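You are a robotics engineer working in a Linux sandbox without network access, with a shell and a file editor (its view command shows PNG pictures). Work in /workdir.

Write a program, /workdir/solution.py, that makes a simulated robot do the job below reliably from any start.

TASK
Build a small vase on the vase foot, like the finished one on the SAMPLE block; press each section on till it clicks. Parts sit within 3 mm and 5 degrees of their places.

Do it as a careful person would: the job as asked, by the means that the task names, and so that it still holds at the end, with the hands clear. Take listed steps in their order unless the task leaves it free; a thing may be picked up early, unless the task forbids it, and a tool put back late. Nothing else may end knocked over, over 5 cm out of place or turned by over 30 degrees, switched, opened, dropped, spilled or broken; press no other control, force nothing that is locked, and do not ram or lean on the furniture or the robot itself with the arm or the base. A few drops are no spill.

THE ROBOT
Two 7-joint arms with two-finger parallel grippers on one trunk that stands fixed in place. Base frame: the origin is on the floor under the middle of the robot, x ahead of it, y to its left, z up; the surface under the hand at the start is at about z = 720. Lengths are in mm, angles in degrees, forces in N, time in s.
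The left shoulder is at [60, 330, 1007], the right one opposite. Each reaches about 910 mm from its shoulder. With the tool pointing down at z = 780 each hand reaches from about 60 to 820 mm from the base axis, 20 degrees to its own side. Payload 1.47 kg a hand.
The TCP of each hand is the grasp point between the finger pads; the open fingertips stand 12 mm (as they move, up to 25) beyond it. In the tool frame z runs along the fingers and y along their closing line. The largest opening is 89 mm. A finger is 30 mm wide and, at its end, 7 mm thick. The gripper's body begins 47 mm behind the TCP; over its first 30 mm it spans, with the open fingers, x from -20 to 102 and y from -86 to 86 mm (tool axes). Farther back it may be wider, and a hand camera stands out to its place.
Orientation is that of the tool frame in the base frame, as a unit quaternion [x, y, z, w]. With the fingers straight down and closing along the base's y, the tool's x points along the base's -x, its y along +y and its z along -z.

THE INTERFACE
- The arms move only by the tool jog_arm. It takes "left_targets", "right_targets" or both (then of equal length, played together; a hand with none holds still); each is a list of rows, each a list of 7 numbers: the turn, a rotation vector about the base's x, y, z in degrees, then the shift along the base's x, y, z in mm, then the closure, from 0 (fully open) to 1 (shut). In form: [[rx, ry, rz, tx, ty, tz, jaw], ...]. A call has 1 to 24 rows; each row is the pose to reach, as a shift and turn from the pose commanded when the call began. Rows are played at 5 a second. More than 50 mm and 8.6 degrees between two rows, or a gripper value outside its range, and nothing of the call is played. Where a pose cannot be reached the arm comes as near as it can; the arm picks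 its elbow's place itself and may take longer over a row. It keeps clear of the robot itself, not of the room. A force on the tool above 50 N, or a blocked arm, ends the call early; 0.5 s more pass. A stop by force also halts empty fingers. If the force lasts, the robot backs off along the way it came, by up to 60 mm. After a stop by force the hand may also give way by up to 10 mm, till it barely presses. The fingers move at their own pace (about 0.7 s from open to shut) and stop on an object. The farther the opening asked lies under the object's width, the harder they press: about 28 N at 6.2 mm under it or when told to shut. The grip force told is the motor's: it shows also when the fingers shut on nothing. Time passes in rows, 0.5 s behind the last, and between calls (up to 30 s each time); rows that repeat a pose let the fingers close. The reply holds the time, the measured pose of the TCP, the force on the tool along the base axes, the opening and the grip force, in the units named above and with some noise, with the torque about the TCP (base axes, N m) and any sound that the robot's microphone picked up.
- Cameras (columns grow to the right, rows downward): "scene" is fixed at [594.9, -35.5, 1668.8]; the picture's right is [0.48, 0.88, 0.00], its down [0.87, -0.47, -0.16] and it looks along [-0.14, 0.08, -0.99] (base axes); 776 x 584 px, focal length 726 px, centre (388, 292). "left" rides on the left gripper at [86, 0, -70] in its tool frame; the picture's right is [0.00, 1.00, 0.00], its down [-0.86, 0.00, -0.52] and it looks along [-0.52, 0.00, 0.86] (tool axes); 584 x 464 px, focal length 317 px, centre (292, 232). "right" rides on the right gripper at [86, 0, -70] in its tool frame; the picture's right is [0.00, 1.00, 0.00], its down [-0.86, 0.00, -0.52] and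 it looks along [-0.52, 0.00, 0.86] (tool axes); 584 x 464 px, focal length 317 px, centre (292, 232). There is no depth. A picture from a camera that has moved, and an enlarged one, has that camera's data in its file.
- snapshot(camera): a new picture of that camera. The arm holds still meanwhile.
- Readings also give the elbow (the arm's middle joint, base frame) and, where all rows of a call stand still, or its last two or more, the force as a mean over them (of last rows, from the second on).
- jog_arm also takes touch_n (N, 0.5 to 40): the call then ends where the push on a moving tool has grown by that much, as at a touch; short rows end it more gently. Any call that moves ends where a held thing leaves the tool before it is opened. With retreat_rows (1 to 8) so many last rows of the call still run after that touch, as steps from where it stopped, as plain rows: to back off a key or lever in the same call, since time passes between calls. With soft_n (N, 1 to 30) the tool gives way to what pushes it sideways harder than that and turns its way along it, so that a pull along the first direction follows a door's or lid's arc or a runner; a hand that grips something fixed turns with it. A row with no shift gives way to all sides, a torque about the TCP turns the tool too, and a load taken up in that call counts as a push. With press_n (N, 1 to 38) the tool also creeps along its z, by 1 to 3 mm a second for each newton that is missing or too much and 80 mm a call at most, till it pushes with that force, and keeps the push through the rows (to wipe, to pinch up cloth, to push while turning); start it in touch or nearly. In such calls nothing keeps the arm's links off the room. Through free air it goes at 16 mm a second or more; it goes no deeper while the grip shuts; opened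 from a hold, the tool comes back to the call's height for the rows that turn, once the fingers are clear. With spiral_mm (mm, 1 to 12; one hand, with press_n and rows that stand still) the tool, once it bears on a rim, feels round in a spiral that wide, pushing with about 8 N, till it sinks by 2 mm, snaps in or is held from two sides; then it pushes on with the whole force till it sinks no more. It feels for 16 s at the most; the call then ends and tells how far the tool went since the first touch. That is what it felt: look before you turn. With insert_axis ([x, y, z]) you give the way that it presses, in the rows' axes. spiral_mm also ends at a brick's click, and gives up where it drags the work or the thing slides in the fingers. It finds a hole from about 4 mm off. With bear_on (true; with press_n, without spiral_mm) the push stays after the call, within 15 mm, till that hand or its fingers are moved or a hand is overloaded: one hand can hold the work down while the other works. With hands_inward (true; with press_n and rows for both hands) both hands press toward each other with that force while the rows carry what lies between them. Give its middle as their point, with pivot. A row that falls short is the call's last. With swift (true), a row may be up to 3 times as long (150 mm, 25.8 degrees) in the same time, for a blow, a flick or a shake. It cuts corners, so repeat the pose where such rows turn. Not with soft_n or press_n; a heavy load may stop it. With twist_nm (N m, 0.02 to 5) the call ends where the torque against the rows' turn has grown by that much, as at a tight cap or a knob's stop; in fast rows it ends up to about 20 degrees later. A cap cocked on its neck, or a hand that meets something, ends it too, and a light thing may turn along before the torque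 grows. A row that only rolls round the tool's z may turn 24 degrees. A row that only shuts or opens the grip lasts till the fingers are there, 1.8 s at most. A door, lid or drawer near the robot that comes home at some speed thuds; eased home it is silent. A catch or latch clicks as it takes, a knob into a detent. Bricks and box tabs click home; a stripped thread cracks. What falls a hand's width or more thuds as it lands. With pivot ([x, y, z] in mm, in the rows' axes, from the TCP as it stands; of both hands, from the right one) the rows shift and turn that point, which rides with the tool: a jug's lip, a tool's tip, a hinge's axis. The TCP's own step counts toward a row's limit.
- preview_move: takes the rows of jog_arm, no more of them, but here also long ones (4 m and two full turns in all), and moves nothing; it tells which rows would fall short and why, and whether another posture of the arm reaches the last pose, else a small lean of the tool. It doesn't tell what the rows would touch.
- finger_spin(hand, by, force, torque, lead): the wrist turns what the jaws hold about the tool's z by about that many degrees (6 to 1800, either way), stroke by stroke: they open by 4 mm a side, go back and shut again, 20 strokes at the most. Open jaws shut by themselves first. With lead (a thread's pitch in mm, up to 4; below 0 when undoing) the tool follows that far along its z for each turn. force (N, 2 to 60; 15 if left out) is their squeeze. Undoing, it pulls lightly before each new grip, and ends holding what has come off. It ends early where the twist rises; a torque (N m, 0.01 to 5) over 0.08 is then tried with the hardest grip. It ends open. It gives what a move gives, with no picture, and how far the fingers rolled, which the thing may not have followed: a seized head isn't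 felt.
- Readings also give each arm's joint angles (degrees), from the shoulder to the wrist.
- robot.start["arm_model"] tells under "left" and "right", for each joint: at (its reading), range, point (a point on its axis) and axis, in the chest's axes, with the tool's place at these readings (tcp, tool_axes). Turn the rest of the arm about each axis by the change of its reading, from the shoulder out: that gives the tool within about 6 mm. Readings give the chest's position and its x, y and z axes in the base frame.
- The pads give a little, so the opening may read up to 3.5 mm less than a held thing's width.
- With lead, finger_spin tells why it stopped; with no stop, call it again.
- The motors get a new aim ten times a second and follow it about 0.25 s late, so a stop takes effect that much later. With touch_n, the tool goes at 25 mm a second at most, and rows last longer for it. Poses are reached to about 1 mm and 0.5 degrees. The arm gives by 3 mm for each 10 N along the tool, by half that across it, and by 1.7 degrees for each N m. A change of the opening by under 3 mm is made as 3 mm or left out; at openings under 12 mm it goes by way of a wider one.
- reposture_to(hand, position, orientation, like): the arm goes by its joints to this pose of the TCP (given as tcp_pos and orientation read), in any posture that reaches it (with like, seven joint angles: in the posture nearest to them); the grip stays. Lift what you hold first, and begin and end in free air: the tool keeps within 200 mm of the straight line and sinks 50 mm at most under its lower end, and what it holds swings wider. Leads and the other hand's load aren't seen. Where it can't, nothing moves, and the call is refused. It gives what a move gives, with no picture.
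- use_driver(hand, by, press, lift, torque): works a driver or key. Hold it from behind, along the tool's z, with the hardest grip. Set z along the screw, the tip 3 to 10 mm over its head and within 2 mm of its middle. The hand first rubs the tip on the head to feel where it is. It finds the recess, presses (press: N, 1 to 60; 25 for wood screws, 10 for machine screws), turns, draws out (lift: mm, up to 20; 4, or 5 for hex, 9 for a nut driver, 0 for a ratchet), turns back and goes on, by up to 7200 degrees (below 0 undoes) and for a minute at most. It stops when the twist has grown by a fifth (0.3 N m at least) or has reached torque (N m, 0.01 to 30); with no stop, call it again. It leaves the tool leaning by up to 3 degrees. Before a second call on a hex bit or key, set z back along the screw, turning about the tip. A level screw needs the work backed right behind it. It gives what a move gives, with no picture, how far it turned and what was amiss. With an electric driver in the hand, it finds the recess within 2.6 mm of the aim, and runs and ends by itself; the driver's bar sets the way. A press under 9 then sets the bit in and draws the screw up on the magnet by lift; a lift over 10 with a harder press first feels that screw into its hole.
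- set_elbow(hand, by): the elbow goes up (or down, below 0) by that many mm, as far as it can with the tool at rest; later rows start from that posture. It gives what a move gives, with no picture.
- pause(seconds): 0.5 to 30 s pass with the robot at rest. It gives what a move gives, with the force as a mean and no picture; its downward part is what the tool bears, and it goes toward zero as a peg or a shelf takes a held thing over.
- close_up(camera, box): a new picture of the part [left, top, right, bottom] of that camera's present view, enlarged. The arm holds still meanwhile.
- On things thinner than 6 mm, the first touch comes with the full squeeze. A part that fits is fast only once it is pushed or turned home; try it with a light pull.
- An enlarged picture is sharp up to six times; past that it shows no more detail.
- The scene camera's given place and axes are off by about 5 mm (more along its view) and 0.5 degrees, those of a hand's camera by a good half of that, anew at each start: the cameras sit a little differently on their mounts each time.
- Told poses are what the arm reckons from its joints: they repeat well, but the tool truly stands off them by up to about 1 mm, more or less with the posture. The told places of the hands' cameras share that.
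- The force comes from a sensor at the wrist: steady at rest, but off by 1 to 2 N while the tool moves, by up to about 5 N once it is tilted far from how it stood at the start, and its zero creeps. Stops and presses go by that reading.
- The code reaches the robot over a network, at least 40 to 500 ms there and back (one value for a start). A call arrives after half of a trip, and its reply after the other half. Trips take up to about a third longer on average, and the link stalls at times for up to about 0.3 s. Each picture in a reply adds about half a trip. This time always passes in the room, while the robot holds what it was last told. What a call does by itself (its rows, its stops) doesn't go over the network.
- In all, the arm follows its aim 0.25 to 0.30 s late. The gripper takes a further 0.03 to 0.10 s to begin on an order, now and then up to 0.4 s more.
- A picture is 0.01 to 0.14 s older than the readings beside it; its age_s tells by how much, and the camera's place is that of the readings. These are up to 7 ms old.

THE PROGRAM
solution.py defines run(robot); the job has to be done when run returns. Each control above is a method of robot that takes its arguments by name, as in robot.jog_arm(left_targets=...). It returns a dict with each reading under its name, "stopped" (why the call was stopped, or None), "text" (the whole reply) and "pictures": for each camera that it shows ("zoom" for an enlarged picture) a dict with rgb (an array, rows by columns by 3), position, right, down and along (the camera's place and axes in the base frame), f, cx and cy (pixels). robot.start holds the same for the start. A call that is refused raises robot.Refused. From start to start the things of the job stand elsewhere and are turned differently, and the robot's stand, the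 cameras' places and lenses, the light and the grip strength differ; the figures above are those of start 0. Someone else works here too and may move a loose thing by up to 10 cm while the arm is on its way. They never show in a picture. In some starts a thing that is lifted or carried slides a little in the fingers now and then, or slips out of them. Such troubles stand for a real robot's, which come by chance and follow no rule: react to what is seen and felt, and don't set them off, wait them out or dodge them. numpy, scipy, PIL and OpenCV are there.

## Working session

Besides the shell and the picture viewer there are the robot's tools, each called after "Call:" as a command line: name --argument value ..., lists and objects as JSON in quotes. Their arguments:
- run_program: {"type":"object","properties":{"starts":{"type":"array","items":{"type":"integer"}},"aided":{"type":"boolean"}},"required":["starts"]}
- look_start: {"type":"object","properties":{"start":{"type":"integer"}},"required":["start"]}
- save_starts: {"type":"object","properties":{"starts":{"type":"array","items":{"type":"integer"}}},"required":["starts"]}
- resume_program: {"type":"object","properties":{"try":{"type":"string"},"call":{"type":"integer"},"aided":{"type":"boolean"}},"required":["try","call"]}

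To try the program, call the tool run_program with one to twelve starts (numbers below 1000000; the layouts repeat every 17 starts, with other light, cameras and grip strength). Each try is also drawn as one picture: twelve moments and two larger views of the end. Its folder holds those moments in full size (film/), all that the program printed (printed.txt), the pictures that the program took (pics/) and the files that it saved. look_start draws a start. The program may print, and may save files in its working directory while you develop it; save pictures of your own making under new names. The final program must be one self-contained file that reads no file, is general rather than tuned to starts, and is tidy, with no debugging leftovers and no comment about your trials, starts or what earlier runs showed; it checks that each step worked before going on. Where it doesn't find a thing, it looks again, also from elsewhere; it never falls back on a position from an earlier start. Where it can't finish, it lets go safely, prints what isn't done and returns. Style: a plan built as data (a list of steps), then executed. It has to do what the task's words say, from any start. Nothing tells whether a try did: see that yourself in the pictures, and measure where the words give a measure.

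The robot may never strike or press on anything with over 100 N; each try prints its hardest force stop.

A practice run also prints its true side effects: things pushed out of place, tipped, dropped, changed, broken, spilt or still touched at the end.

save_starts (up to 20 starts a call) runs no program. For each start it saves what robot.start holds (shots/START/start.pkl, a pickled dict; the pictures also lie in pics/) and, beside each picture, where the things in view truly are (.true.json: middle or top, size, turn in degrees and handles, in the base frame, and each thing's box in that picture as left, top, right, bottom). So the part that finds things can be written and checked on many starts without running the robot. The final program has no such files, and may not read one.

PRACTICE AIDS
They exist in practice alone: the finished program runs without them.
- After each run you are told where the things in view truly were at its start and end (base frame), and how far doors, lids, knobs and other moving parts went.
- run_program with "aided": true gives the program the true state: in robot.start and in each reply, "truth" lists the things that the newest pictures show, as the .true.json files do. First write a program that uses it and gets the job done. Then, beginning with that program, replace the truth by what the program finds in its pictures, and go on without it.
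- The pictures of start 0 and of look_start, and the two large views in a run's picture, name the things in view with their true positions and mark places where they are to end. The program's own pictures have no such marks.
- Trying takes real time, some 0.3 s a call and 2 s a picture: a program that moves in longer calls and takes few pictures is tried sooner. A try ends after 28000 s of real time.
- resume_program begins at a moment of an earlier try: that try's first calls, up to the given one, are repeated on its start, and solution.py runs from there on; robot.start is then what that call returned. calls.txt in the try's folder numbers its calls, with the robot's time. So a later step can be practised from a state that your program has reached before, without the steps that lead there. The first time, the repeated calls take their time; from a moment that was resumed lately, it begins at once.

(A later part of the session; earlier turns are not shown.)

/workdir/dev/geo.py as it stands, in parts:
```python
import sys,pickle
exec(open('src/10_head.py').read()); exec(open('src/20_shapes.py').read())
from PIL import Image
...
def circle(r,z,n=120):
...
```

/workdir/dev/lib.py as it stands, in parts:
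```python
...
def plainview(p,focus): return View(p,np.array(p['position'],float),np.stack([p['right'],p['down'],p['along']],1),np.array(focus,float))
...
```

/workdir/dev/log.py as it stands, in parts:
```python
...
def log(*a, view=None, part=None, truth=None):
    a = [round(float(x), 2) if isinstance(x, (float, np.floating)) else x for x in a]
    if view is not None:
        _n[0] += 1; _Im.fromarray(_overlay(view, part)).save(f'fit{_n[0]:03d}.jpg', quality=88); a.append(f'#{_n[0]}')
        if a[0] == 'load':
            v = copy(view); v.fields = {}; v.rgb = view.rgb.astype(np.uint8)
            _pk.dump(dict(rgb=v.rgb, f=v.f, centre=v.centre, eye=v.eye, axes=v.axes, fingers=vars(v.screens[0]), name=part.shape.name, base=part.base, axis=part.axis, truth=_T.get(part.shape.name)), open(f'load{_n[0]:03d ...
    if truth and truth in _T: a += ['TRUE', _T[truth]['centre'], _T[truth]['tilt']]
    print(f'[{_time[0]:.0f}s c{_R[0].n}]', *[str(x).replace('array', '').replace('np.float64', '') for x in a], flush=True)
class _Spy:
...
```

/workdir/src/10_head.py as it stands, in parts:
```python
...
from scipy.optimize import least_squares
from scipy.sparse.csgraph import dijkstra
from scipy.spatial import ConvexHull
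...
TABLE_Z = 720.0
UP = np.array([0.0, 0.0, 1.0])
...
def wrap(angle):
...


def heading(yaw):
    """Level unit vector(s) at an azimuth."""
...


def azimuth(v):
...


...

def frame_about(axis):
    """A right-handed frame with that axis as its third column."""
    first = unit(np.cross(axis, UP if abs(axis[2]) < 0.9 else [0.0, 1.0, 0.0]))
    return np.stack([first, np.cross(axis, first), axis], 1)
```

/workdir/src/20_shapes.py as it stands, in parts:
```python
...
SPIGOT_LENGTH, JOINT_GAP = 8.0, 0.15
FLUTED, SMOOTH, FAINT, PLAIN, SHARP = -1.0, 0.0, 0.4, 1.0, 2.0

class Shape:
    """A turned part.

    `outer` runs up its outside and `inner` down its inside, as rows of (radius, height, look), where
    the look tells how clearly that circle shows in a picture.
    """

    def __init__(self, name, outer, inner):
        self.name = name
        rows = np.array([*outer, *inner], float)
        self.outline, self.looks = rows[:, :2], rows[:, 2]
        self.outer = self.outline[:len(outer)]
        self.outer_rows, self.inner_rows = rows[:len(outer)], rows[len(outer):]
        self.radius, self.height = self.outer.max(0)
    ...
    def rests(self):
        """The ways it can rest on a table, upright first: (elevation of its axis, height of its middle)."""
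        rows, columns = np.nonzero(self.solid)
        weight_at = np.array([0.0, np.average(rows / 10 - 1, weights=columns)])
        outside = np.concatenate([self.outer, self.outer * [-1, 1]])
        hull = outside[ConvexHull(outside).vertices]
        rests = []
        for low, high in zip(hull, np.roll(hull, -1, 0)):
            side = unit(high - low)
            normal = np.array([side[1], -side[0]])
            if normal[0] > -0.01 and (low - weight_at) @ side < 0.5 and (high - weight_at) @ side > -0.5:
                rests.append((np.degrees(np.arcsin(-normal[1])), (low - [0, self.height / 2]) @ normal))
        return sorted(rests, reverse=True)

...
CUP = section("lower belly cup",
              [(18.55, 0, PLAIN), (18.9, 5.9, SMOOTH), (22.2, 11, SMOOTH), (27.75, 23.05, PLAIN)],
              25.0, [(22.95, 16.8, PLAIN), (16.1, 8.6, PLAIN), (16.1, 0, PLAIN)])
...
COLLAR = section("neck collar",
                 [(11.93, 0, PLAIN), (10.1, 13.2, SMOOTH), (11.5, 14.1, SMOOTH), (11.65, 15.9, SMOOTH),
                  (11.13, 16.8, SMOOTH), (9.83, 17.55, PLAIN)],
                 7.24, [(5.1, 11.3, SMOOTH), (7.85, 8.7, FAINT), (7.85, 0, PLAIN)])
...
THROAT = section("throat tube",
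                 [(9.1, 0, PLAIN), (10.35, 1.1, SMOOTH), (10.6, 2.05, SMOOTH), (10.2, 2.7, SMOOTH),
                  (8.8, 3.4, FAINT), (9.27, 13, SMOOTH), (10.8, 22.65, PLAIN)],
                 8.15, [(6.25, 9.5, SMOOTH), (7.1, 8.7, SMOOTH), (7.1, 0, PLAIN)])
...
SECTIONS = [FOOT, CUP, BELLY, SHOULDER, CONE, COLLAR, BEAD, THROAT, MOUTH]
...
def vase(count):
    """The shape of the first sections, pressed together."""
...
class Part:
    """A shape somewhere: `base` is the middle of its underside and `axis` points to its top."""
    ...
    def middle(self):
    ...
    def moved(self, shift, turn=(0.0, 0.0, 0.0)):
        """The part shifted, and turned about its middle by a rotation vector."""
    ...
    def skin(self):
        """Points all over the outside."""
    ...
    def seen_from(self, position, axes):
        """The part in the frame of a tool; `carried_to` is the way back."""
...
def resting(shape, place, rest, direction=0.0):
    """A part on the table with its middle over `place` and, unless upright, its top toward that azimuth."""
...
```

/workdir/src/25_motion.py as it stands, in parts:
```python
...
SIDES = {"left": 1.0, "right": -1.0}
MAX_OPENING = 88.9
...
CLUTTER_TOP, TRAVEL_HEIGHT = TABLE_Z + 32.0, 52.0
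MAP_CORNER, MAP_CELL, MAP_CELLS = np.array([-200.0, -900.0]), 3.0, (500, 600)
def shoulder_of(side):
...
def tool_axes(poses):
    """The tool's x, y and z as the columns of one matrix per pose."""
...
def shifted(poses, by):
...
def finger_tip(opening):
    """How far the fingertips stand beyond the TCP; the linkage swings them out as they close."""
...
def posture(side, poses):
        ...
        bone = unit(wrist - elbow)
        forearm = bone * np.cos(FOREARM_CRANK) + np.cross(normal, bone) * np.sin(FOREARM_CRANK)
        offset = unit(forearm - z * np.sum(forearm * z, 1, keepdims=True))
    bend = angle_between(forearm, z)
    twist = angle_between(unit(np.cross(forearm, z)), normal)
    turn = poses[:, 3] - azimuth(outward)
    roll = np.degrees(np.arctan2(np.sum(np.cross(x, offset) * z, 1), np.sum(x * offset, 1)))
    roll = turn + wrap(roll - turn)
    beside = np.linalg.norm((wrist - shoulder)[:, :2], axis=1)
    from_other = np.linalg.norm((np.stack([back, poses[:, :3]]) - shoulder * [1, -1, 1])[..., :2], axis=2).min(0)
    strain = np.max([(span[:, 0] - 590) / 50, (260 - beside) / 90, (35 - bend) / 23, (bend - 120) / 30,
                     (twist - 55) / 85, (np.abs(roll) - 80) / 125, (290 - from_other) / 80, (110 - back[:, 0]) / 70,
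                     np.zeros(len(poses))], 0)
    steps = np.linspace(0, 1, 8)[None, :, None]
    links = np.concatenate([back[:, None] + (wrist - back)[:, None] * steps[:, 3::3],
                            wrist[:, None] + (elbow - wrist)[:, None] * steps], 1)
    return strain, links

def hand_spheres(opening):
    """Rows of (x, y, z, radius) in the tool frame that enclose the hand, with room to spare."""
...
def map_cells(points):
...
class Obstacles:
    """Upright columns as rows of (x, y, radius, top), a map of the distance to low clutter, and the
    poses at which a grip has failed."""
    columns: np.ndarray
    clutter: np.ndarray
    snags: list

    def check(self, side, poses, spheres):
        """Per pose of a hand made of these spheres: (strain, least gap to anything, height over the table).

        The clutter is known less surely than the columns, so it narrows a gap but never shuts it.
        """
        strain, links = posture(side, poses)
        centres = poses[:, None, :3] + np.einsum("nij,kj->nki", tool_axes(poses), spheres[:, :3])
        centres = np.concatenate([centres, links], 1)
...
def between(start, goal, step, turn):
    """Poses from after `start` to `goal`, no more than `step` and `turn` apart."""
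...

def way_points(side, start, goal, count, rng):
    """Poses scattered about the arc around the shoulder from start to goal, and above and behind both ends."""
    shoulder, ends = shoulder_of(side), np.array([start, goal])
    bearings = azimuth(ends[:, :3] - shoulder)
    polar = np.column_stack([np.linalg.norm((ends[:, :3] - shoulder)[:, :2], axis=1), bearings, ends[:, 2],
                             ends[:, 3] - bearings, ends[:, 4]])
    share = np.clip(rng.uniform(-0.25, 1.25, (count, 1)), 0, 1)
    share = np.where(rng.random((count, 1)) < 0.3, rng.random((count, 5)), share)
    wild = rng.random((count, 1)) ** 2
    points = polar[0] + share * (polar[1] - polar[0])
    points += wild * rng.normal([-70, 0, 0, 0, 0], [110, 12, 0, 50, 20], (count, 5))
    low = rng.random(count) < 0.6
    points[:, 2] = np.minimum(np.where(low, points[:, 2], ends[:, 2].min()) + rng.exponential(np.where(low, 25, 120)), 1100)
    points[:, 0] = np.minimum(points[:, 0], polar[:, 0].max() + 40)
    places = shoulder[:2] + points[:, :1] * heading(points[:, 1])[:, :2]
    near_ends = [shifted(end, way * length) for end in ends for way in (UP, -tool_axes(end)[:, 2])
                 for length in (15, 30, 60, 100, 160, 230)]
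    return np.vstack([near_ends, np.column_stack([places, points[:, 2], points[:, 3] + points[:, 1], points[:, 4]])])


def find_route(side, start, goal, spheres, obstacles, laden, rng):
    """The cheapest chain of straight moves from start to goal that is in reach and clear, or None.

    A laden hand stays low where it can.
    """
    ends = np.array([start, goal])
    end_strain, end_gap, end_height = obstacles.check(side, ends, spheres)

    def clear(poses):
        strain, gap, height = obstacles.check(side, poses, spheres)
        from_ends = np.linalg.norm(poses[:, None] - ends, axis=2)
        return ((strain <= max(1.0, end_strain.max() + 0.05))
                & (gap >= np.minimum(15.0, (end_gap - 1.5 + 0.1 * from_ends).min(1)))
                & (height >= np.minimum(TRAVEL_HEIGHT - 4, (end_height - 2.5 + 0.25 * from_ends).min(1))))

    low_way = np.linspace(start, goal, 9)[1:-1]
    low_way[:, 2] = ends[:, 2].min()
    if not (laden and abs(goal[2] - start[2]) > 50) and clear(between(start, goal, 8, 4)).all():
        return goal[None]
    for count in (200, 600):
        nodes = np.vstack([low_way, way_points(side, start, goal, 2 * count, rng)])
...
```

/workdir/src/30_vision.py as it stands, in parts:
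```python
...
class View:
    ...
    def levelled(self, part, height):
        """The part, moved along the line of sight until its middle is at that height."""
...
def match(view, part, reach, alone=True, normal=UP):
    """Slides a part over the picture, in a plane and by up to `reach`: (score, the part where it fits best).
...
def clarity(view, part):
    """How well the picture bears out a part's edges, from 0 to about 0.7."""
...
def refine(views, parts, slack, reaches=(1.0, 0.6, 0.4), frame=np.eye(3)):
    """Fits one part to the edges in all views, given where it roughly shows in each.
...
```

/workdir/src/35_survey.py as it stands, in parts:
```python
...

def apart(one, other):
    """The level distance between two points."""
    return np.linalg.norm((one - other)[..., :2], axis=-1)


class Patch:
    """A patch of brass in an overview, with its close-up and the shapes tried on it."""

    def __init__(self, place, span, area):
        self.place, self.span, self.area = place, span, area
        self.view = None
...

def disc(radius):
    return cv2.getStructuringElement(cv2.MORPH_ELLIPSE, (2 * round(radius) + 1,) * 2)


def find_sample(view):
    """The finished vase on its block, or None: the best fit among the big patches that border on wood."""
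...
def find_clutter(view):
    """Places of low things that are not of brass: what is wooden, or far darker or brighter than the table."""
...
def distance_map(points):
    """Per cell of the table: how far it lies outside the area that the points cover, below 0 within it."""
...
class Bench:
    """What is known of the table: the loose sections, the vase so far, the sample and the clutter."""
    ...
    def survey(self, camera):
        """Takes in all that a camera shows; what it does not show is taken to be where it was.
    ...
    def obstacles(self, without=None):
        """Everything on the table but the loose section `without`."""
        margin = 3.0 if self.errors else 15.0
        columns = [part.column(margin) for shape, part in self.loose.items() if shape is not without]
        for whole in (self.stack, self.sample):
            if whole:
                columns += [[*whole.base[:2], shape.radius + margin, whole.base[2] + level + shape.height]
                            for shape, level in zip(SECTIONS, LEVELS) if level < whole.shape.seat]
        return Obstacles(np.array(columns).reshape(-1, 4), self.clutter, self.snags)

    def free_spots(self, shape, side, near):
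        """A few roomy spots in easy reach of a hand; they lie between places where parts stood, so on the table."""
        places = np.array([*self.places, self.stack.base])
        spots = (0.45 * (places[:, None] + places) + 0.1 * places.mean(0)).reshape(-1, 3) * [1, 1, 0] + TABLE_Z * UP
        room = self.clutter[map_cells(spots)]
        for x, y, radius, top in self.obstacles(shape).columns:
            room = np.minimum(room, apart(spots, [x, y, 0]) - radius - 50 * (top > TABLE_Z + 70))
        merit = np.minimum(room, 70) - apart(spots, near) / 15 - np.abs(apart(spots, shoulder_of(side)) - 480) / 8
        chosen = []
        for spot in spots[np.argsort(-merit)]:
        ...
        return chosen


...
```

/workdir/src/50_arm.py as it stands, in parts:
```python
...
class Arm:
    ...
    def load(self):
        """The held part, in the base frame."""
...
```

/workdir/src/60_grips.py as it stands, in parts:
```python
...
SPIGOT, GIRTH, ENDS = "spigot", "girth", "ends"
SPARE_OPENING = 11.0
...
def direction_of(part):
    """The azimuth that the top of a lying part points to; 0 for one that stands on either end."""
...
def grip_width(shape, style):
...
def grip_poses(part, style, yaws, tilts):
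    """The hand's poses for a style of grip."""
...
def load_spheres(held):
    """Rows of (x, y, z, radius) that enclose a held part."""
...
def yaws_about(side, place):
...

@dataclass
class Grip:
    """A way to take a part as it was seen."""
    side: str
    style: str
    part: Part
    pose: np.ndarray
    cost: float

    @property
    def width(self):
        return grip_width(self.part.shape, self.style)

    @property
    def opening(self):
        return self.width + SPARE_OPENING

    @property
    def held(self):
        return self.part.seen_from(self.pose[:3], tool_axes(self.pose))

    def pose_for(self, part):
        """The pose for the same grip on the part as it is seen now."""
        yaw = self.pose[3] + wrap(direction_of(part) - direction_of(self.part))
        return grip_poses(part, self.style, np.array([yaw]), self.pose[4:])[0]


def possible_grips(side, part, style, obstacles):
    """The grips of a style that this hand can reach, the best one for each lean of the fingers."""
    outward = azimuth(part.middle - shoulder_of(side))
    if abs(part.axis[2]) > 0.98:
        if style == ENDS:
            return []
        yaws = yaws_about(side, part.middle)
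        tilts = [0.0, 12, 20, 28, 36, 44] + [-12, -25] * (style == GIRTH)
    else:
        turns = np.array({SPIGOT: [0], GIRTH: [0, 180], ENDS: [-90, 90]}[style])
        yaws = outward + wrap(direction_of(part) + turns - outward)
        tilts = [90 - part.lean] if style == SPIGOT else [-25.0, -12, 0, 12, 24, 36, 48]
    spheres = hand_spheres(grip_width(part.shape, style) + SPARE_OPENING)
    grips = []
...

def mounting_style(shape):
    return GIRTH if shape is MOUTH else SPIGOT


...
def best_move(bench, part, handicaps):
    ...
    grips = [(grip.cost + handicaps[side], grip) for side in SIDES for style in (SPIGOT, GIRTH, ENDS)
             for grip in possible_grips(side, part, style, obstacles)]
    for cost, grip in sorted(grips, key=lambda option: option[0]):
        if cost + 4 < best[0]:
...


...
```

```bash
cd /workdir; python3 -c "
import json,glob
f=sorted(glob.glob('shots/3/pics/*scene*.true.json'))[0]
d=json.load(open(f)); print(d.keys())
for t in d['things']:
    if t['name'] in ('throat tube','neck bead'): print(t)
print([t['name'] for t in d['things']])"; cat runs/020_start39/pics/024_zoom.json | head -c 700
```

```text
dict_keys(['time_s', 'things'])
{'name': 'neck bead', 'centre': [344.0, 505.0, 733.0], 'size': [25.0, 25.0, 26.0], 'yaw': -21.0, 'tilt': 0, 'foot_top_z': [720.0, 746.0], 'box': [222, 229, 241, 247]}
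{'name': 'throat tube', 'centre': [420.0, 272.0, 730.0], 'size': [22.0, 22.0, 31.0], 'yaw': 46.0, 'tilt': 86, 'foot_top_z': [719.0, 742.0], 'box': [384, 171, 408, 195]}
['vase foot', 'lower belly cup', 'belly ring', 'shoulder ring', 'neck cone', 'neck collar', 'neck bead', 'throat tube', 'fluted mouth', 'small sample vase', 'hammer', 'sample block', 'spanner', 'ring punch', 'dot punch', 'punch block']
{"position": [488.0, -75.1, 931.5], "right": [-0.6873, -0.7263, -0.0063], "down": [-0.6237, 0.5858, 0.5175], "along": [-0.3722, 0.3596, -0.8556], "f": 662.4, "cx": 288.9, "cy": 324.0, "age_s": 0.031}
```

```bash
cd /workdir; python3 - <<'E'
import re
p='src/20_shapes.py'; s=open(p).read()
s=s.replace("FLUTED, SMOOTH, FAINT, PLAIN, SHARP = -1.0, 0.0, 0.4, 1.0, 2.0","FLUTED, TRIM, SMOOTH, FAINT, PLAIN, SHARP = -1.0, -0.5, 0.0, 0.4, 1.0, 2.0")
s=s.replace("""    the look tells how clearly that circle shows in a picture.
""","""    the look tells how clearly that circle shows in a picture.  A part does not rest on its trim.
""")
s=s.replace("""        outside = np.concatenate([self.outer, self.outer * [-1, 1]])
""","""        bearing = self.outer[self.outer_rows[:, 2] != TRIM]
        outside = np.concatenate([bearing, bearing * [-1, 1]])
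""")
s=s.replace("""[(11.93, 0, PLAIN), (10.1, 13.2, SMOOTH), (11.5, 14.1, SMOOTH), (11.65, 15.9, SMOOTH),
                  (11.13, 16.8, SMOOTH), (9.83, 17.55, PLAIN)]""","""[(11.93, 0, PLAIN), (10.1, 13.2, SMOOTH), (11.5, 14.1, TRIM), (11.65, 15.9, TRIM),
                  (11.13, 16.8, TRIM), (9.83, 17.55, PLAIN)]""")
s=s.replace("(10.35, 1.1, SMOOTH), (10.6, 2.05, SMOOTH), (10.2, 2.7, SMOOTH),","(10.35, 1.1, TRIM), (10.6, 2.05, TRIM), (10.2, 2.7, TRIM),")
open(p,'w').write(s)
E
cat > /tmp/c.py <<'E'
exec(open('dev/lib.py').read())
def log(*a,**k): pass
for s in SECTIONS[1:]: print(s.name,[(round(a,1),round(b,1)) for a,b in s.rests])
def load(d,n):
    p=json.load(open(f'{d}/pics/{n}_zoom.json')); p['rgb']=np.array(Image.open(f'{d}/pics/{n}_zoom.png').convert('RGB')); return p
d='runs/020_start39'
part=Part(CUP,np.array([426.2,-19.75,720.]))
for n in ['024','027','029','032','034','037','040']:
    v=plainview(load(d,n),part.middle); out=[]
    for dz in (-8,-4,0,4):
        t=time.time()
        g=v.levelled(part,part.middle[2]+dz)
        sc,f=match(v,g,9,False); f=refine([v],[f],np.array([3,3,3,0,0,5.0])); out.append((round(sc,2),round(clarity(v,f),2),round(f.base[2],1)))
    print(n,out,round(time.time()-t,2))
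E
python3 /tmp/c.py | sed 's/np.float64//g'
```

```text
lower belly cup [((90.0), (15.5)), ((21.8), (23.0)), ((-22.2), (28.5)), ((-32.6), (28.8)), ((-90.0), (15.5))]
belly ring [((90.0), (15.8)), ((0.4), (29.4)), ((-3.9), (29.3)), ((-90.0), (15.8))]
shoulder ring [((90.0), (15.9)), ((-19.8), (22.0)), ((-38.6), (21.0)), ((-90.0), (15.9))]
neck cone [((90.0), (20.3)), ((-14.8), (14.6)), ((-90.0), (20.3))]
neck collar [((90.0), (12.8)), ((-6.8), (10.3)), ((-90.0), (12.8))]
neck bead [((90.0), (12.9)), ((12.0), (13.2)), ((-10.2), (11.7)), ((-24.4), (11.0)), ((-90.0), (12.9))]
throat tube [((90.0), (15.3)), ((4.3), (10.2)), ((-90.0), (15.3))]
fluted mouth [((90.0), (13.5)), ((27.8), (15.8)), ((-90.0), (13.5))]
024 [(0.39, (0.54), (715.5)), (0.42, (0.54), (715.5)), (0.21, (0.52), (716.4)), (0.2, (0.29), (724.1))] 0.05
027 [(0.36, (0.53), (715.3)), (0.25, (0.21), (714.5)), (0.21, (0.27), (720.1)), (0.2, (0.15), (724.8))] 0.06
029 [(0.36, (0.54), (715.2)), (0.28, (0.54), (715.2)), (0.19, (0.25), (719.6)), (0.17, (0.22), (723.4))] 0.06
032 [(0.35, (0.56), (714.0)), (0.32, (0.56), (714.0)), (0.22, (0.33), (720.5)), (0.18, (0.3), (721.4))] 0.06
034 [(0.34, (0.53), (713.8)), (0.33, (0.53), (713.8)), (0.22, (0.29), (719.4)), (0.19, (0.3), (721.7))] 0.06
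037 [(0.29, (0.34), (712.9)), (0.42, (0.59), (715.9)), (0.2, (0.35), (718.5)), (0.14, (0.25), (723.7))] 0.06
040 [(0.38, (0.56), (715.6)), (0.27, (0.56), (715.6)), (0.19, (0.4), (717.5)), (0.19, (0.26), (725.1))] 0.07
```

```bash
cd /workdir; grep -B1 -A8 "throat tube 0" runs/020_start41/printed.txt | grep "survey\|choose" | cut -c1-250 | head -2;  cat > dev/lay.py <<'E'
exec(open('dev/lib.py').read())
def log(*a,**k): pass
D=pickle.load(open('data/survey.pkl','rb'))
import os
def bench_of(s):
    s=17+s%17
    f=f'data/bench{s}.pkl'
    sc,out,T=D[s]
    b=Bench.__new__(Bench); b.errors=[(np.zeros(3),np.zeros(3))]; b.built=1; b.snags=[]; b.doubts=[]
    b.loose={sh:resting(sh,np.array(T[sh.name]['centre']),sh.rests[0]) for sh in SECTIONS[1:]}
    b.loose[THROAT]=resting(THROAT,np.array(T['throat tube']['centre']),THROAT.rests[1],pickle.load(open(f'data/tube{s}.pkl','rb')))
    b.stack=Part(vase(1),np.array([*T['vase foot']['centre'][:2],720.]))
    if not os.path.exists(f):
        v=plainview(sc,[500,0,720]); base=find_sample(v).base
        if 'small sample vase' in T: base=np.array([*T['small sample vase']['centre'][:2],748.])
        pickle.dump((base,find_clutter(v)),open(f,'wb'))
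    base,cl=pickle.load(open(f,'rb'))
    b.sample=Part(vase(9),base); b.clutter=distance_map(cl)
    b.places=[p.middle for p in b.loose.values()]
    return b
def advance(b,n=1):
    for _ in range(n):
        del b.loose[SECTIONS[b.built]]; b.built+=1; b.stack=Part(vase(b.built),b.stack.base)
E
cat > /tmp/c.py <<'E'
exec(open('dev/lay.py').read())
b=bench_of(37); advance(b,6)
part=b.loose[THROAT]; print(part.middle, direction_of(part), b.stack.base, b.sample.base)
pose=np.array([419.22, 272.69, 751.12, -45.57, -25.]); held=part.seen_from(pose[:3],tool_axes(pose)); del b.loose[THROAT]
sp=np.vstack([hand_spheres(30.8),load_spheres(held)]); ob=b.obstacles()
start=shifted(pose,UP*52); goal=np.array([338.07, 523.91, 778.85, 126.4,0.])
print(ob.check('left',np.array([start,goal]),sp))
for k in range(4):
    t=time.time(); print(find_route('left',start,goal,sp,ob,True,np.random.default_rng(k)),time.time()-t)
print(ob.check('left',np.array([shifted(start,UP*z) for z in range(0,200,20)]),sp))
E
python3 /tmp/c.py
```

```text
[483s c270] survey {'fluted mouth': (([756., 259., 734.]), (0.0)), 'throat tube': (([ 642., -105.,  731.]), (89.0))} [569.46 -88.12 720.  ]
[483s c270] choose inf None 7.28 ('right', 'ends', ([ 642.09, -104.44,  751.12,  -61.59,  -25.  ]))
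[420.   272.   730.22] -135.47021665988535 [335. 202. 720.] [490. 370. 748.]
(array([0.  , 0.41]), array([15.57, 60.  ]), array([51.03, 29.08]))
None 10.131183624267578
None 9.747655868530273
None 9.155338525772095
None 9.442526578903198
(array([0., 0., 0., 0., 0., 0., 0., 0., 0., 0.]), array([15.57, 18.18, 25.5 , 26.73, 26.73, 26.73, 26.73, 31.44, 42.84, 57.93]), array([ 51.03,  71.03,  91.03, 111.03, 131.03, 151.03, 171.03, 191.03, 211.03, 231.03]))
```

```bash
cd /workdir; cat runs/*/printed.txt | grep '!!' | sed -E 's/^ *!! c[0-9]+ //; s/stopped in row [0-9]+ \([a-z]+ hand\)//' | cut -c1-90 | sort | uniq -c | sort -rn | head; python3 - <<'E'
p='src/25_motion.py'; s=open(p).read()
a=s.index("def way_points(")
s=s[:a]+'''def way_points(side, start, goal, count, rng):
    """Poses scattered about the arc around the shoulder from start to goal, and above and behind both ends."""
    shoulder, ends = shoulder_of(side), np.array([start, goal])
    bearings = azimuth(ends[:, :3] - shoulder)
    polar = np.column_stack([apart(ends, shoulder), bearings, ends[:, 2], ends[:, 3] - bearings, ends[:, 4]])
    share = np.clip(rng.uniform(-0.25, 1.25, (count, 1)), 0, 1)
    share = np.where(rng.random((count, 1)) < 0.3, rng.random((count, 5)), share)
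    points = polar[0] + share * (polar[1] - polar[0])
    points += rng.random((count, 1)) ** 2 * rng.normal([-50, 0, 0, 0, 0], [120, 12, 0, 50, 20], (count, 5))
    kind = rng.integers(3, size=count)
    points[:, 2] = np.where(kind, ends[:, 2].min(), points[:, 2]) + rng.exponential(np.array([25, 20, 120])[kind])
    points = np.minimum(points, [polar[:, 0].max() + 60, np.inf, 1100, np.inf, np.inf])
    places = shoulder[:2] + points[:, :1] * heading(points[:, 1])[:, :2]
    near_ends = [shifted(end, way * length) for end in ends for way in (UP, -tool_axes(end)[:, 2])
                 for length in (15, 30, 60, 100, 160, 230)]
    return np.vstack([near_ends, np.column_stack([places, points[:, 2], points[:, 3] + points[:, 1], points[:, 4]])])


def cheapest_chain(nodes, neighbours, leg_cost, leg_is_clear):
    """The nodes along the cheapest clear way from the first to the last, going from neighbour to neighbour, or None."""
    distances = np.linalg.norm(nodes[:, None] - nodes, axis=2)
    near = (distances > 0) & (distances <= np.sort(distances, 1)[:, [min(neighbours, len(nodes) - 1)]])
    a, b = np.nonzero(near | near.T)
    graph, checked = csr_matrix((leg_cost(nodes[a], nodes[b]), (a, b)), near.shape), set()
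    while True:
        previous, chain = dijkstra(graph, indices=0, return_predecessors=True)[1], [len(nodes) - 1]
        while chain[0] > 0:
            chain.insert(0, previous[chain[0]])
        legs = set(zip(chain, chain[1:])) - checked
        if chain[0] < 0 or not legs:
            return None if chain[0] < 0 else nodes[chain]
        checked |= legs
        for a, b in legs:
            if not leg_is_clear(nodes[a], nodes[b]):
                graph[a, b] = graph[b, a] = np.inf


def find_route(side, start, goal, spheres, obstacles, laden, rng):
    """A chain of straight moves from start to goal that is in reach and clear, or None.

    A laden hand keeps low and over the bare table where it can.
    """
    ends = np.array([start, goal])
    end_strain, end_gap, end_height = obstacles.check(side, ends, spheres)

    def clear(poses):
        strain, gap, height = obstacles.check(side, poses, spheres)
        from_ends = np.linalg.norm(poses[:, None] - ends, axis=2)
        return ((strain <= max(1.0, end_strain.max() + 0.05))
                & (gap >= np.minimum(15.0, (end_gap - 1.5 + 0.1 * np.maximum(from_ends - 30, 0)).min(1)))
                & (height >= np.minimum(TRAVEL_HEIGHT - 4, (end_height - 2.5 + 0.25 * from_ends).min(1))))

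    def leg_is_clear(one, other):
        return clear(between(one, other, 10, 4)).all()

    def leg_cost(one, other):
        passed = np.linspace(one, other, 9)
        risk = (passed[..., 2] - ends[:, 2].min()).clip(0) / 60 + 4 * obstacles.hazard[map_cells(passed)] if laden else 0 * passed[..., 0]
        return 10 + np.linalg.norm(other - one, axis=1) + apart(one, other) * risk.mean(0)

    if not (laden and apart(start, goal) > 120) and leg_is_clear(start, goal):
        return goal[None]
    for count in (300, 1000):
        nodes = way_points(side, start, goal, 2 * count, rng)
        chain = cheapest_chain(np.vstack([start, nodes[clear(nodes)][:count], goal]), 16, leg_cost, leg_is_clear)
        if chain is not None:
            return cheapest_chain(chain, len(chain), leg_cost, leg_is_clear)[1:]
    return None


'''
s=s.replace('''    """Upright columns as rows of (x, y, radius, top), a map of the distance to low clutter, and the
    poses at which a grip has failed."""
    columns: np.ndarray
    clutter: np.ndarray
    snags: list
''','''    """What a hand has to mind."""
    columns: np.ndarray    # upright cylinders, as rows of (x, y, radius, top)
    clutter: np.ndarray    # per cell of the table, the distance to low clutter
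    places: np.ndarray     # where sections have stood, which is surely on the table
    snags: list            # hand poses at which a grip has failed

    @cached_property
    def hazard(self):
        """Per cell: whether a part falling there might land on something, or miss the table."""
        safe = np.zeros(MAP_CELLS, np.uint8)
        cv2.fillConvexPoly(safe, cv2.convexHull(np.stack(map_cells(self.places)[::-1], 1).astype(np.int32)), 1)
        safe = cv2.dilate(safe, disc(15 / MAP_CELL))
        for column in self.columns:
            cv2.circle(safe, [int(k) for k in map_cells(column)[::-1]], round((column[2] + 25) / MAP_CELL), 0, -1)
        return (safe == 0) | (self.clutter < 25)
''')
s=s.replace("beside = np.linalg.norm((wrist - shoulder)[:, :2], axis=1)","beside = apart(wrist, shoulder)")
s=s.replace("from_other = np.linalg.norm((np.stack([back, poses[:, :3]]) - shoulder * [1, -1, 1])[..., :2], axis=2).min(0)","from_other = apart(np.stack([back, poses[:, :3]]), shoulder * [1, -1, 1]).min(0)")
s=s.replace('''        risk = (passed[..., 2] - ends[:, 2].min()).clip(0) / 60 + 4 * obstacles.hazard[map_cells(passed)] if laden else 0 * passed[..., 0]
        return 10 + np.linalg.norm(other - one, axis=1) + apart(one, other) * risk.mean(0)
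''','''        risk = np.maximum(passed[..., 2] - ends[:, 2].min(), 0) / 60 + 4 * obstacles.hazard[map_cells(passed)]
        return 10 + np.linalg.norm(other - one, axis=1) + laden * apart(one, other) * risk.mean(0)
''')
open(p,'w').write(s)
p='src/10_head.py'; s=open(p).read()
s=s.replace("from scipy.sparse.csgraph","from scipy.sparse import csr_matrix\nfrom scipy.sparse.csgraph")
s=s.replace('''def frame_about(''','''def apart(one, other):
    """The level distance between two points."""
    return np.linalg.norm(one[..., :2] - other[..., :2], axis=-1)


def disc(radius):
    return cv2.getStructuringElement(cv2.MORPH_ELLIPSE, (2 * round(radius) + 1,) * 2)


def frame_about(''')
open(p,'w').write(s)
p='src/35_survey.py'; s=open(p).read()
s=s.replace('''def apart(one, other):
    """The level distance between two points."""
    return np.linalg.norm((one - other)[..., :2], axis=-1)


''','').replace('''def disc(radius):
    return cv2.getStructuringElement(cv2.MORPH_ELLIPSE, (2 * round(radius) + 1,) * 2)


''','')
s=s.replace("return Obstacles(np.array(columns).reshape(-1, 4), self.clutter, self.snags)","return Obstacles(np.array(columns).reshape(-1, 4), self.clutter, np.array(self.places), self.snags)")
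s=s.replace("""        for x, y, radius, top in self.obstacles(shape).columns:
            room = np.minimum(room, apart(spots, [x, y, 0]) - radius - 50 * (top > TABLE_Z + 70))""","""        for column in self.obstacles(shape).columns:
            room = np.minimum(room, apart(spots, column) - column[2] - 50 * (column[3] > TABLE_Z + 70))""")
open(p,'w').write(s)
E
sed -i 's/b.places=\[p.middle for p in b.loose.values()\]/b.places=[p.middle for p in b.loose.values()]+[b.stack.base]/' dev/lay.py
python3 /tmp/c.py | head -30
```

```text
    108 jog_arm snap None
      8 jog_arm None : the held thing left the tool; the commanded pose is now the measured one
      2 jog_arm thud : the held thing left the tool; the commanded pose is now the measured one
      1 jog_arm snap, pop None
[420.   272.   730.22] -135.47021665988535 [335. 202. 720.] [490. 370. 748.]
(array([0.  , 0.41]), array([15.57, 60.  ]), array([51.03, 29.08]))
[[414.4  278.28 841.43 -45.27 -26.49]
 [373.3  308.41 827.87 -28.09 -13.14]
 [324.97 324.05 868.92 -57.2  -18.93]
 [310.13 332.89 800.42  23.15 -10.75]
 [374.77 364.18 798.96  46.72  -4.88]
 [363.08 446.56 801.07  73.16  -7.27]
 [345.95 509.34 788.28 113.44  -1.8 ]
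 [338.07 523.91 778.85 126.4    0.  ]] 0.37930774688720703
[[417.75 274.19 841.06 -44.08 -26.07]
 [399.8  281.82 971.98  30.12 -20.21]
 [325.63 330.4  916.82  63.02   5.65]
 [382.24 382.2  841.74  45.09  -0.06]
 [338.07 523.91 778.85 126.4    0.  ]] 0.4382765293121338
[[390.15 284.65 915.79 -21.59 -15.76]
 [378.09 339.72 977.24  45.09  -3.36]
 [375.66 415.88 823.56  48.98 -17.59]
 [338.07 523.91 778.85 126.4    0.  ]] 0.19525480270385742
[[418.97 272.97 873.21 -45.58 -24.96]
 [353.98 299.63 887.25 -48.6  -28.09]
 [294.32 350.53 821.11 -37.55  -6.39]
 [336.38 336.47 842.91  60.76 -12.57]
 [363.63 351.6  803.25  67.   -14.58]
 [369.66 480.03 800.47  91.04  -5.14]
 [338.07 523.91 778.85 126.4    0.  ]] 0.459089994430542
(array([0., 0., 0., 0., 0., 0., 0., 0., 0., 0.]), array([15.57, 18.18, 25.5 , 26.73, 26.73, 26.73, 26.73, 31.44, 42.84, 57.93]), array([ 51.03,  71.03,  91.03, 111.03, 131.03, 151.03, 171.03, 191.03, 211.03, 231.03]))
```

```bash
cd /workdir; python3 - <<'E'
p='src/60_grips.py'; s=open(p).read()
a=s.index("@dataclass\nclass Grip:"); b=s.index("def mounting_style")
s=s[:a]+'''@dataclass
class Grip:
    """A way to take a part as it was seen."""
    side: str
    style: str
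    part: Part
    pose: np.ndarray
    skew: float    # by how much the closing fingers turn a lying part
    cost: float = 0.0

    @property
    def width(self):
        return grip_width(self.part.shape, self.style)

    @property
    def span(self):
        """The opening at which the fingers meet the part."""
        across = (self.part.skin() - self.pose[:3]) @ tool_axes(self.pose)[:, 1]
        return self.width if self.style == SPIGOT else 2 * np.abs(across).max()

    @property
    def opening(self):
        return min(self.span + SPARE_OPENING, MAX_OPENING)

    @property
    def held(self):
        return self.part.moved(0, UP * self.skew).seen_from(self.pose[:3], tool_axes(self.pose))

    def pose_for(self, part):
        """The pose for the same grip on the part as it is seen now."""
        yaw = self.pose[3] + wrap(direction_of(part) - direction_of(self.part))
        return grip_poses(part, self.style, np.array([yaw]), self.pose[4:])[0]


def possible_grips(side, part, style, obstacles, skews=(0,)):
    """The grips of a style that this hand can reach, the best one for each lean of the fingers."""
    outward = azimuth(part.middle - shoulder_of(side))
    if abs(part.axis[2]) > 0.98:
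        fans = {0: yaws_about(side, part.middle)} if style != ENDS else {}
        tilts = [0.0, 12, 20, 28, 36, 44] + [-12, -25] * (style == GIRTH)
    else:
        turns = np.array({SPIGOT: [0], GIRTH: [0, 180], ENDS: [-90, 90]}[style])
        fans = {skew: outward + wrap(direction_of(part) + turns + skew - outward)
                for skew in (skews if style != SPIGOT else [0])}
        tilts = [max(90 - part.lean - more, 0) for more in (0, 20, 40)] if style == SPIGOT else [-25.0, -12, 0, 12, 24, 36, 48]
    best = {}
    for tilt in set(tilts):
        for skew, yaws in fans.items():
            poses = grip_poses(part, style, yaws, np.full(len(yaws), tilt))
            spheres = hand_spheres(Grip(side, style, part, poses[0], skew).opening)
            costs = np.maximum(*(obstacles.cost(side, shifted(poses, UP * rise), spheres) for rise in (0, TRAVEL_HEIGHT)))
            costs += abs(tilt) / 15 + abs(skew) / 8 + np.abs(yaws - outward) / 200
            for snag in obstacles.snags:
                likeness = np.cos(np.radians(yaws - snag[3])) ** 2 * np.exp(-abs(tilt - snag[4]) / 60)
                costs += 3 * likeness * (apart(poses, snag) < 20)
            if costs.min() < (best[tilt].cost if tilt in best else np.inf):
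                best[tilt] = Grip(side, style, part, poses[costs.argmin()], skew, costs.min())
    return list(best.values())


'''+s[b:]
s=s.replace("""             for grip in possible_grips(side, part, style, obstacles)]
    for cost, grip in sorted""","""             for grip in possible_grips(side, part, style, obstacles, (0, -15, 15, -30, 30))]
    for cost, grip in sorted""")
open(p,'w').write(s)
E
cat > dev/mc.py <<'E'
exec(open('dev/lay.py').read())
import collections
rng=np.random.default_rng(int(sys.argv[1])); N=int(sys.argv[2]); H={'left':0,'right':0}
res=collections.defaultdict(list); bad=[]
def random_case():
    s=rng.integers(17); b=bench_of(s); k=rng.integers(1,9); advance(b,k-1); sh=SECTIONS[k]; del b.loose[sh]
    kind=rng.choice(['stack','stack','sample','part','free'])
    rest=sh.rests[rng.integers(len(sh.rests))]; p=resting(sh,np.zeros(3),rest,rng.uniform(0,360)); w=heading(rng.uniform(0,360))
    gap=rng.choice([0,5,15,30])
    if kind=='part' and not b.loose: kind='free'
    if kind=='stack': c,r=b.stack.base,29.4
    elif kind=='sample': c,r=b.sample.base,48
    elif kind=='part': o=list(b.loose.values())[rng.integers(len(b.loose))]; c,r=o.middle,o.shape.radius*(1.3 if o.shape is THROAT else 1)
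    else: pl=np.array(b.places); c,r=(pl[rng.integers(len(pl))]+b.stack.base)/2,30
    ext=(-(p.skin()-p.middle)@w).max()
    p=p.moved((c+w*(r+gap+ext))*[1,1,0])
    ob=b.obstacles()
    if ob.clutter[map_cells(p.middle)]<ext-8 or any(apart(p.middle,col)<col[2]-3+min(sh.radius,sh.height/2)-1 for col in ob.columns): return random_case()
    b.loose[sh]=p
    return s,b,p,kind,gap,rest
for i in range(N):
    s,b,p,kind,gap,rest=random_case(); ob=b.obstacles(p.shape)
    g=[g for side in SIDES for st in (SPIGOT,GIRTH,ENDS) for g in possible_grips(side,p,st,ob,(0,-15,15,-30,30))]
    res[kind,gap].append(bool(g))
    if not g: bad.append((s,p.shape.name,round(rest[0]),kind,gap))
for k in sorted(res): print(k,len(res[k]),round(np.mean(res[k]),2))
print(collections.Counter((x[1],x[2]) for x in bad))
E
time python3 dev/mc.py 0 500 | sed 's/np.str_//g;s/np.int64//g'
```

```text
(('free'), (0)) 30 0.9
(('free'), (5)) 25 0.92
(('free'), (15)) 25 0.92
('free', (30)) 31 0.97
(('part'), (0)) 16 1.0
(('part'), (5)) 25 1.0
(('part'), (15)) 24 0.96
(('part'), (30)) 20 1.0
(('sample'), (0)) 22 0.64
(('sample'), (5)) 31 0.81
(('sample'), (15)) 25 0.92
(('sample'), (30)) 21 0.86
(('stack'), (0)) 52 0.62
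(('stack'), (5)) 48 0.77
(('stack'), (15)) 59 0.92
(('stack'), (30)) 46 1.0
Counter({('throat tube', 90): 10, ('neck collar', -90): 8, ('neck bead', 12): 6, ('neck collar', 90): 6, ('neck collar', -7): 5, ('neck bead', -10): 3, ('throat tube', 4): 3, ('throat tube', -90): 3, ('shoulder ring', -39): 3, ('fluted mouth', 28): 2, ('lower belly cup', -33): 2, ('neck bead', -90): 2, ('neck bead', -24): 2, ('neck bead', 90): 2, ('lower belly cup', -90): 2, ('fluted mouth', 90): 1, ('fluted mouth', -90): 1, ('shoulder ring', -20): 1, ('belly ring', 0): 1, ('neck cone', 90): 1})
real	2m35.929s
user	2m34.136s
sys	0m1.104s
```

```bash
cd /workdir; sed -i '/^for i in range(N)/,$d' dev/mc.py; cp dev/mc.py dev/mc1.py; cat >> dev/mc1.py <<'E'
def any_grip(p,ob): return any(possible_grips(side,p,st,ob,(0,-15,15,-30,30)) for side in SIDES for st in (SPIGOT,GIRTH,ENDS))
def any_push(p,ob):
    for side in SIDES:
        yaws=yaws_about(side,p.middle)
        for tilt in (0,12,24,36,48,-12,-25):
            for sign in (-1,1):
                for off in (-9,0,9):
                    poses=np.column_stack([np.zeros((len(yaws),3)),yaws,np.full(len(yaws),tilt)]); ax=tool_axes(poses); way=sign*ax[...,1]
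                    ext=(-(p.skin()-p.middle)@way.T).max(0)
                    tip=ax@np.array([off,0,finger_tip(0)]); low=ax[:,2,2]*finger_tip(0)-abs(ax[:,2,0])*16
                    poses[:,:3]=p.middle-way*(ext[:,None]+14)-tip; poses[:,2]=TABLE_Z+3-low
                    c=np.max([ob.cost(side,shifted(poses,sh),hand_spheres(0)) for sh in (0*UP,UP*52,way*25,way*50)],0)
                    if np.isfinite(c).any(): return True
    return False
for i in range(N):
    s,b,p,kind,gap,rest=random_case(); ob=b.obstacles(p.shape)
    if any_grip(p,ob): continue
    out=[]
    for m,sp in ((3,11),(5,11),(0,28),(3,28)):
        SPARE_OPENING=sp; o2=copy(ob); o2.columns=ob.columns-[0,0,m,m]; out.append(any_grip(p,o2))
    SPARE_OPENING=11
    out.append(any_push(p,ob)); bad.append(out)
    if not all(out[3:]): print(s,p.shape.name,round(rest[0]),kind,gap,np.array(out,int),p.middle.round(),round(apart(p.middle,b.stack.base)),round(apart(p.middle,b.sample.base)))
print(len(bad),np.mean(bad,0))
E
time python3 dev/mc1.py 0 500 | sed 's/np.str_//g;s/np.int64//g'
```

```text
14 neck bead 12 sample 0 [0 0 0 0 0] [777. -42. 733.] 206 63
12 fluted mouth 28 sample 0 [0 1 0 0 1] [467. 370. 736.] 94 73
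14 fluted mouth 90 stack 5 [0 0 0 0 0] [654.  38. 734.] 59 106
3 neck collar -90 stack 0 [0 0 0 0 0] [301. 225. 733.] 41 239
2 fluted mouth -90 sample 30 [0 0 0 0 0] [852. -98. 734.] 369 103
12 neck bead -10 stack 15 [0 0 0 0 1] [320. 338. 732.] 58 223
7 neck collar -7 stack 0 [0 0 0 0 1] [ 553. -129.  730.] 44 245
13 neck bead 12 stack 0 [0 0 0 0 0] [ 606. -109.  733.] 42 77
4 neck collar -7 stack 5 [0 0 0 0 0] [805. -42. 730.] 49 175
13 neck collar -7 sample 0 [0 0 0 0 0] [ 625. -112.  730.] 50 60
15 throat tube 90 stack 15 [0 1 0 0 0] [ 639. -112.  735.] 55 114
4 throat tube 90 stack 15 [0 0 0 0 0] [766. -87. 735.] 55 116
3 shoulder ring -39 stack 5 [1 1 0 0 1] [358. 253. 741.] 56 176
10 neck bead 12 stack 0 [0 0 0 0 0] [571. -48. 733.] 43 143
14 throat tube 4 sample 5 [1 1 0 0 0] [767.  -4. 730.] 178 70
14 neck collar -7 sample 5 [0 1 0 0 0] [690.  16. 730.] 102 69
9 neck collar -90 sample 0 [0 0 0 0 0] [ 843. -105.  733.] 290 60
15 lower belly cup -33 sample 0 [0 0 0 0 0] [818. -62. 749.] 241 72
14 shoulder ring -39 free 0 [0 0 0 0 0] [635.  29. 741.] 54 111
4 neck bead -90 stack 15 [0 1 0 0 1] [726. -81. 733.] 57 111
13 neck collar -7 stack 0 [0 0 0 0 0] [ 631. -138.  730.] 41 71
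16 throat tube -90 stack 0 [0 0 0 0 0] [ 714. -132.  735.] 40 154
5 throat tube 90 free 15 [0 1 0 0 0] [580. -61. 735.] 56 110
15 neck bead -24 part 15 [0 1 0 0 0] [600. -63. 731.] 60 151
15 neck collar 90 stack 5 [0 0 0 1 0] [ 631. -128.  733.] 46 127
15 neck bead -90 stack 5 [0 1 0 1 0] [590. -74. 733.] 47 161
15 throat tube 90 stack 0 [0 0 0 0 0] [ 623. -107.  735.] 40 129
13 neck bead 90 free 5 [0 0 0 0 0] [ 636. -132.  733.] 48 64
4 throat tube 90 free 5 [0 0 0 0 0] [774.   9. 735.] 46 209
8 belly ring 0 sample 5 [0 0 0 0 0] [795. -63. 749.] 268 82
6 lower belly cup -90 sample 5 [0 0 0 0 0] [ 757. -133.  736.] 407 81
0 neck collar 90 stack 0 [0 0 0 0 0] [525. -35. 733.] 41 162
7 neck collar -90 stack 0 [0 0 0 0 0] [608. -78. 733.] 41 179
2 neck cone 90 sample 0 [0 0 0 0 0] [814. -61. 740.] 329 68
13 neck bead 12 sample 0 [1 1 0 0 1] [729. -44. 733.] 172 64
14 neck bead 12 sample 30 [0 0 0 0 1] [794.   1. 733.] 200 94
16 neck collar 90 stack 0 [0 0 0 0 0] [ 695. -121.  733.] 41 141
9 neck collar 90 sample 5 [0 0 0 0 0] [ 848. -106.  733.] 295 65
6 throat tube 4 sample 5 [0 0 0 0 0] [ 747. -151.  730.] 400 68
9 neck bead -24 sample 30 [0 0 0 0 0] [866. -72. 731.] 321 94
4 neck bead 90 stack 0 [0 0 0 0 0] [792. -56. 733.] 42 156
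11 neck collar 90 sample 15 [0 0 0 0 0] [ 787. -102.  733.] 335 75
64 [0.28 0.45 0.27 0.38 0.45]
real	2m31.926s
user	2m30.643s
sys	0m1.023s
```

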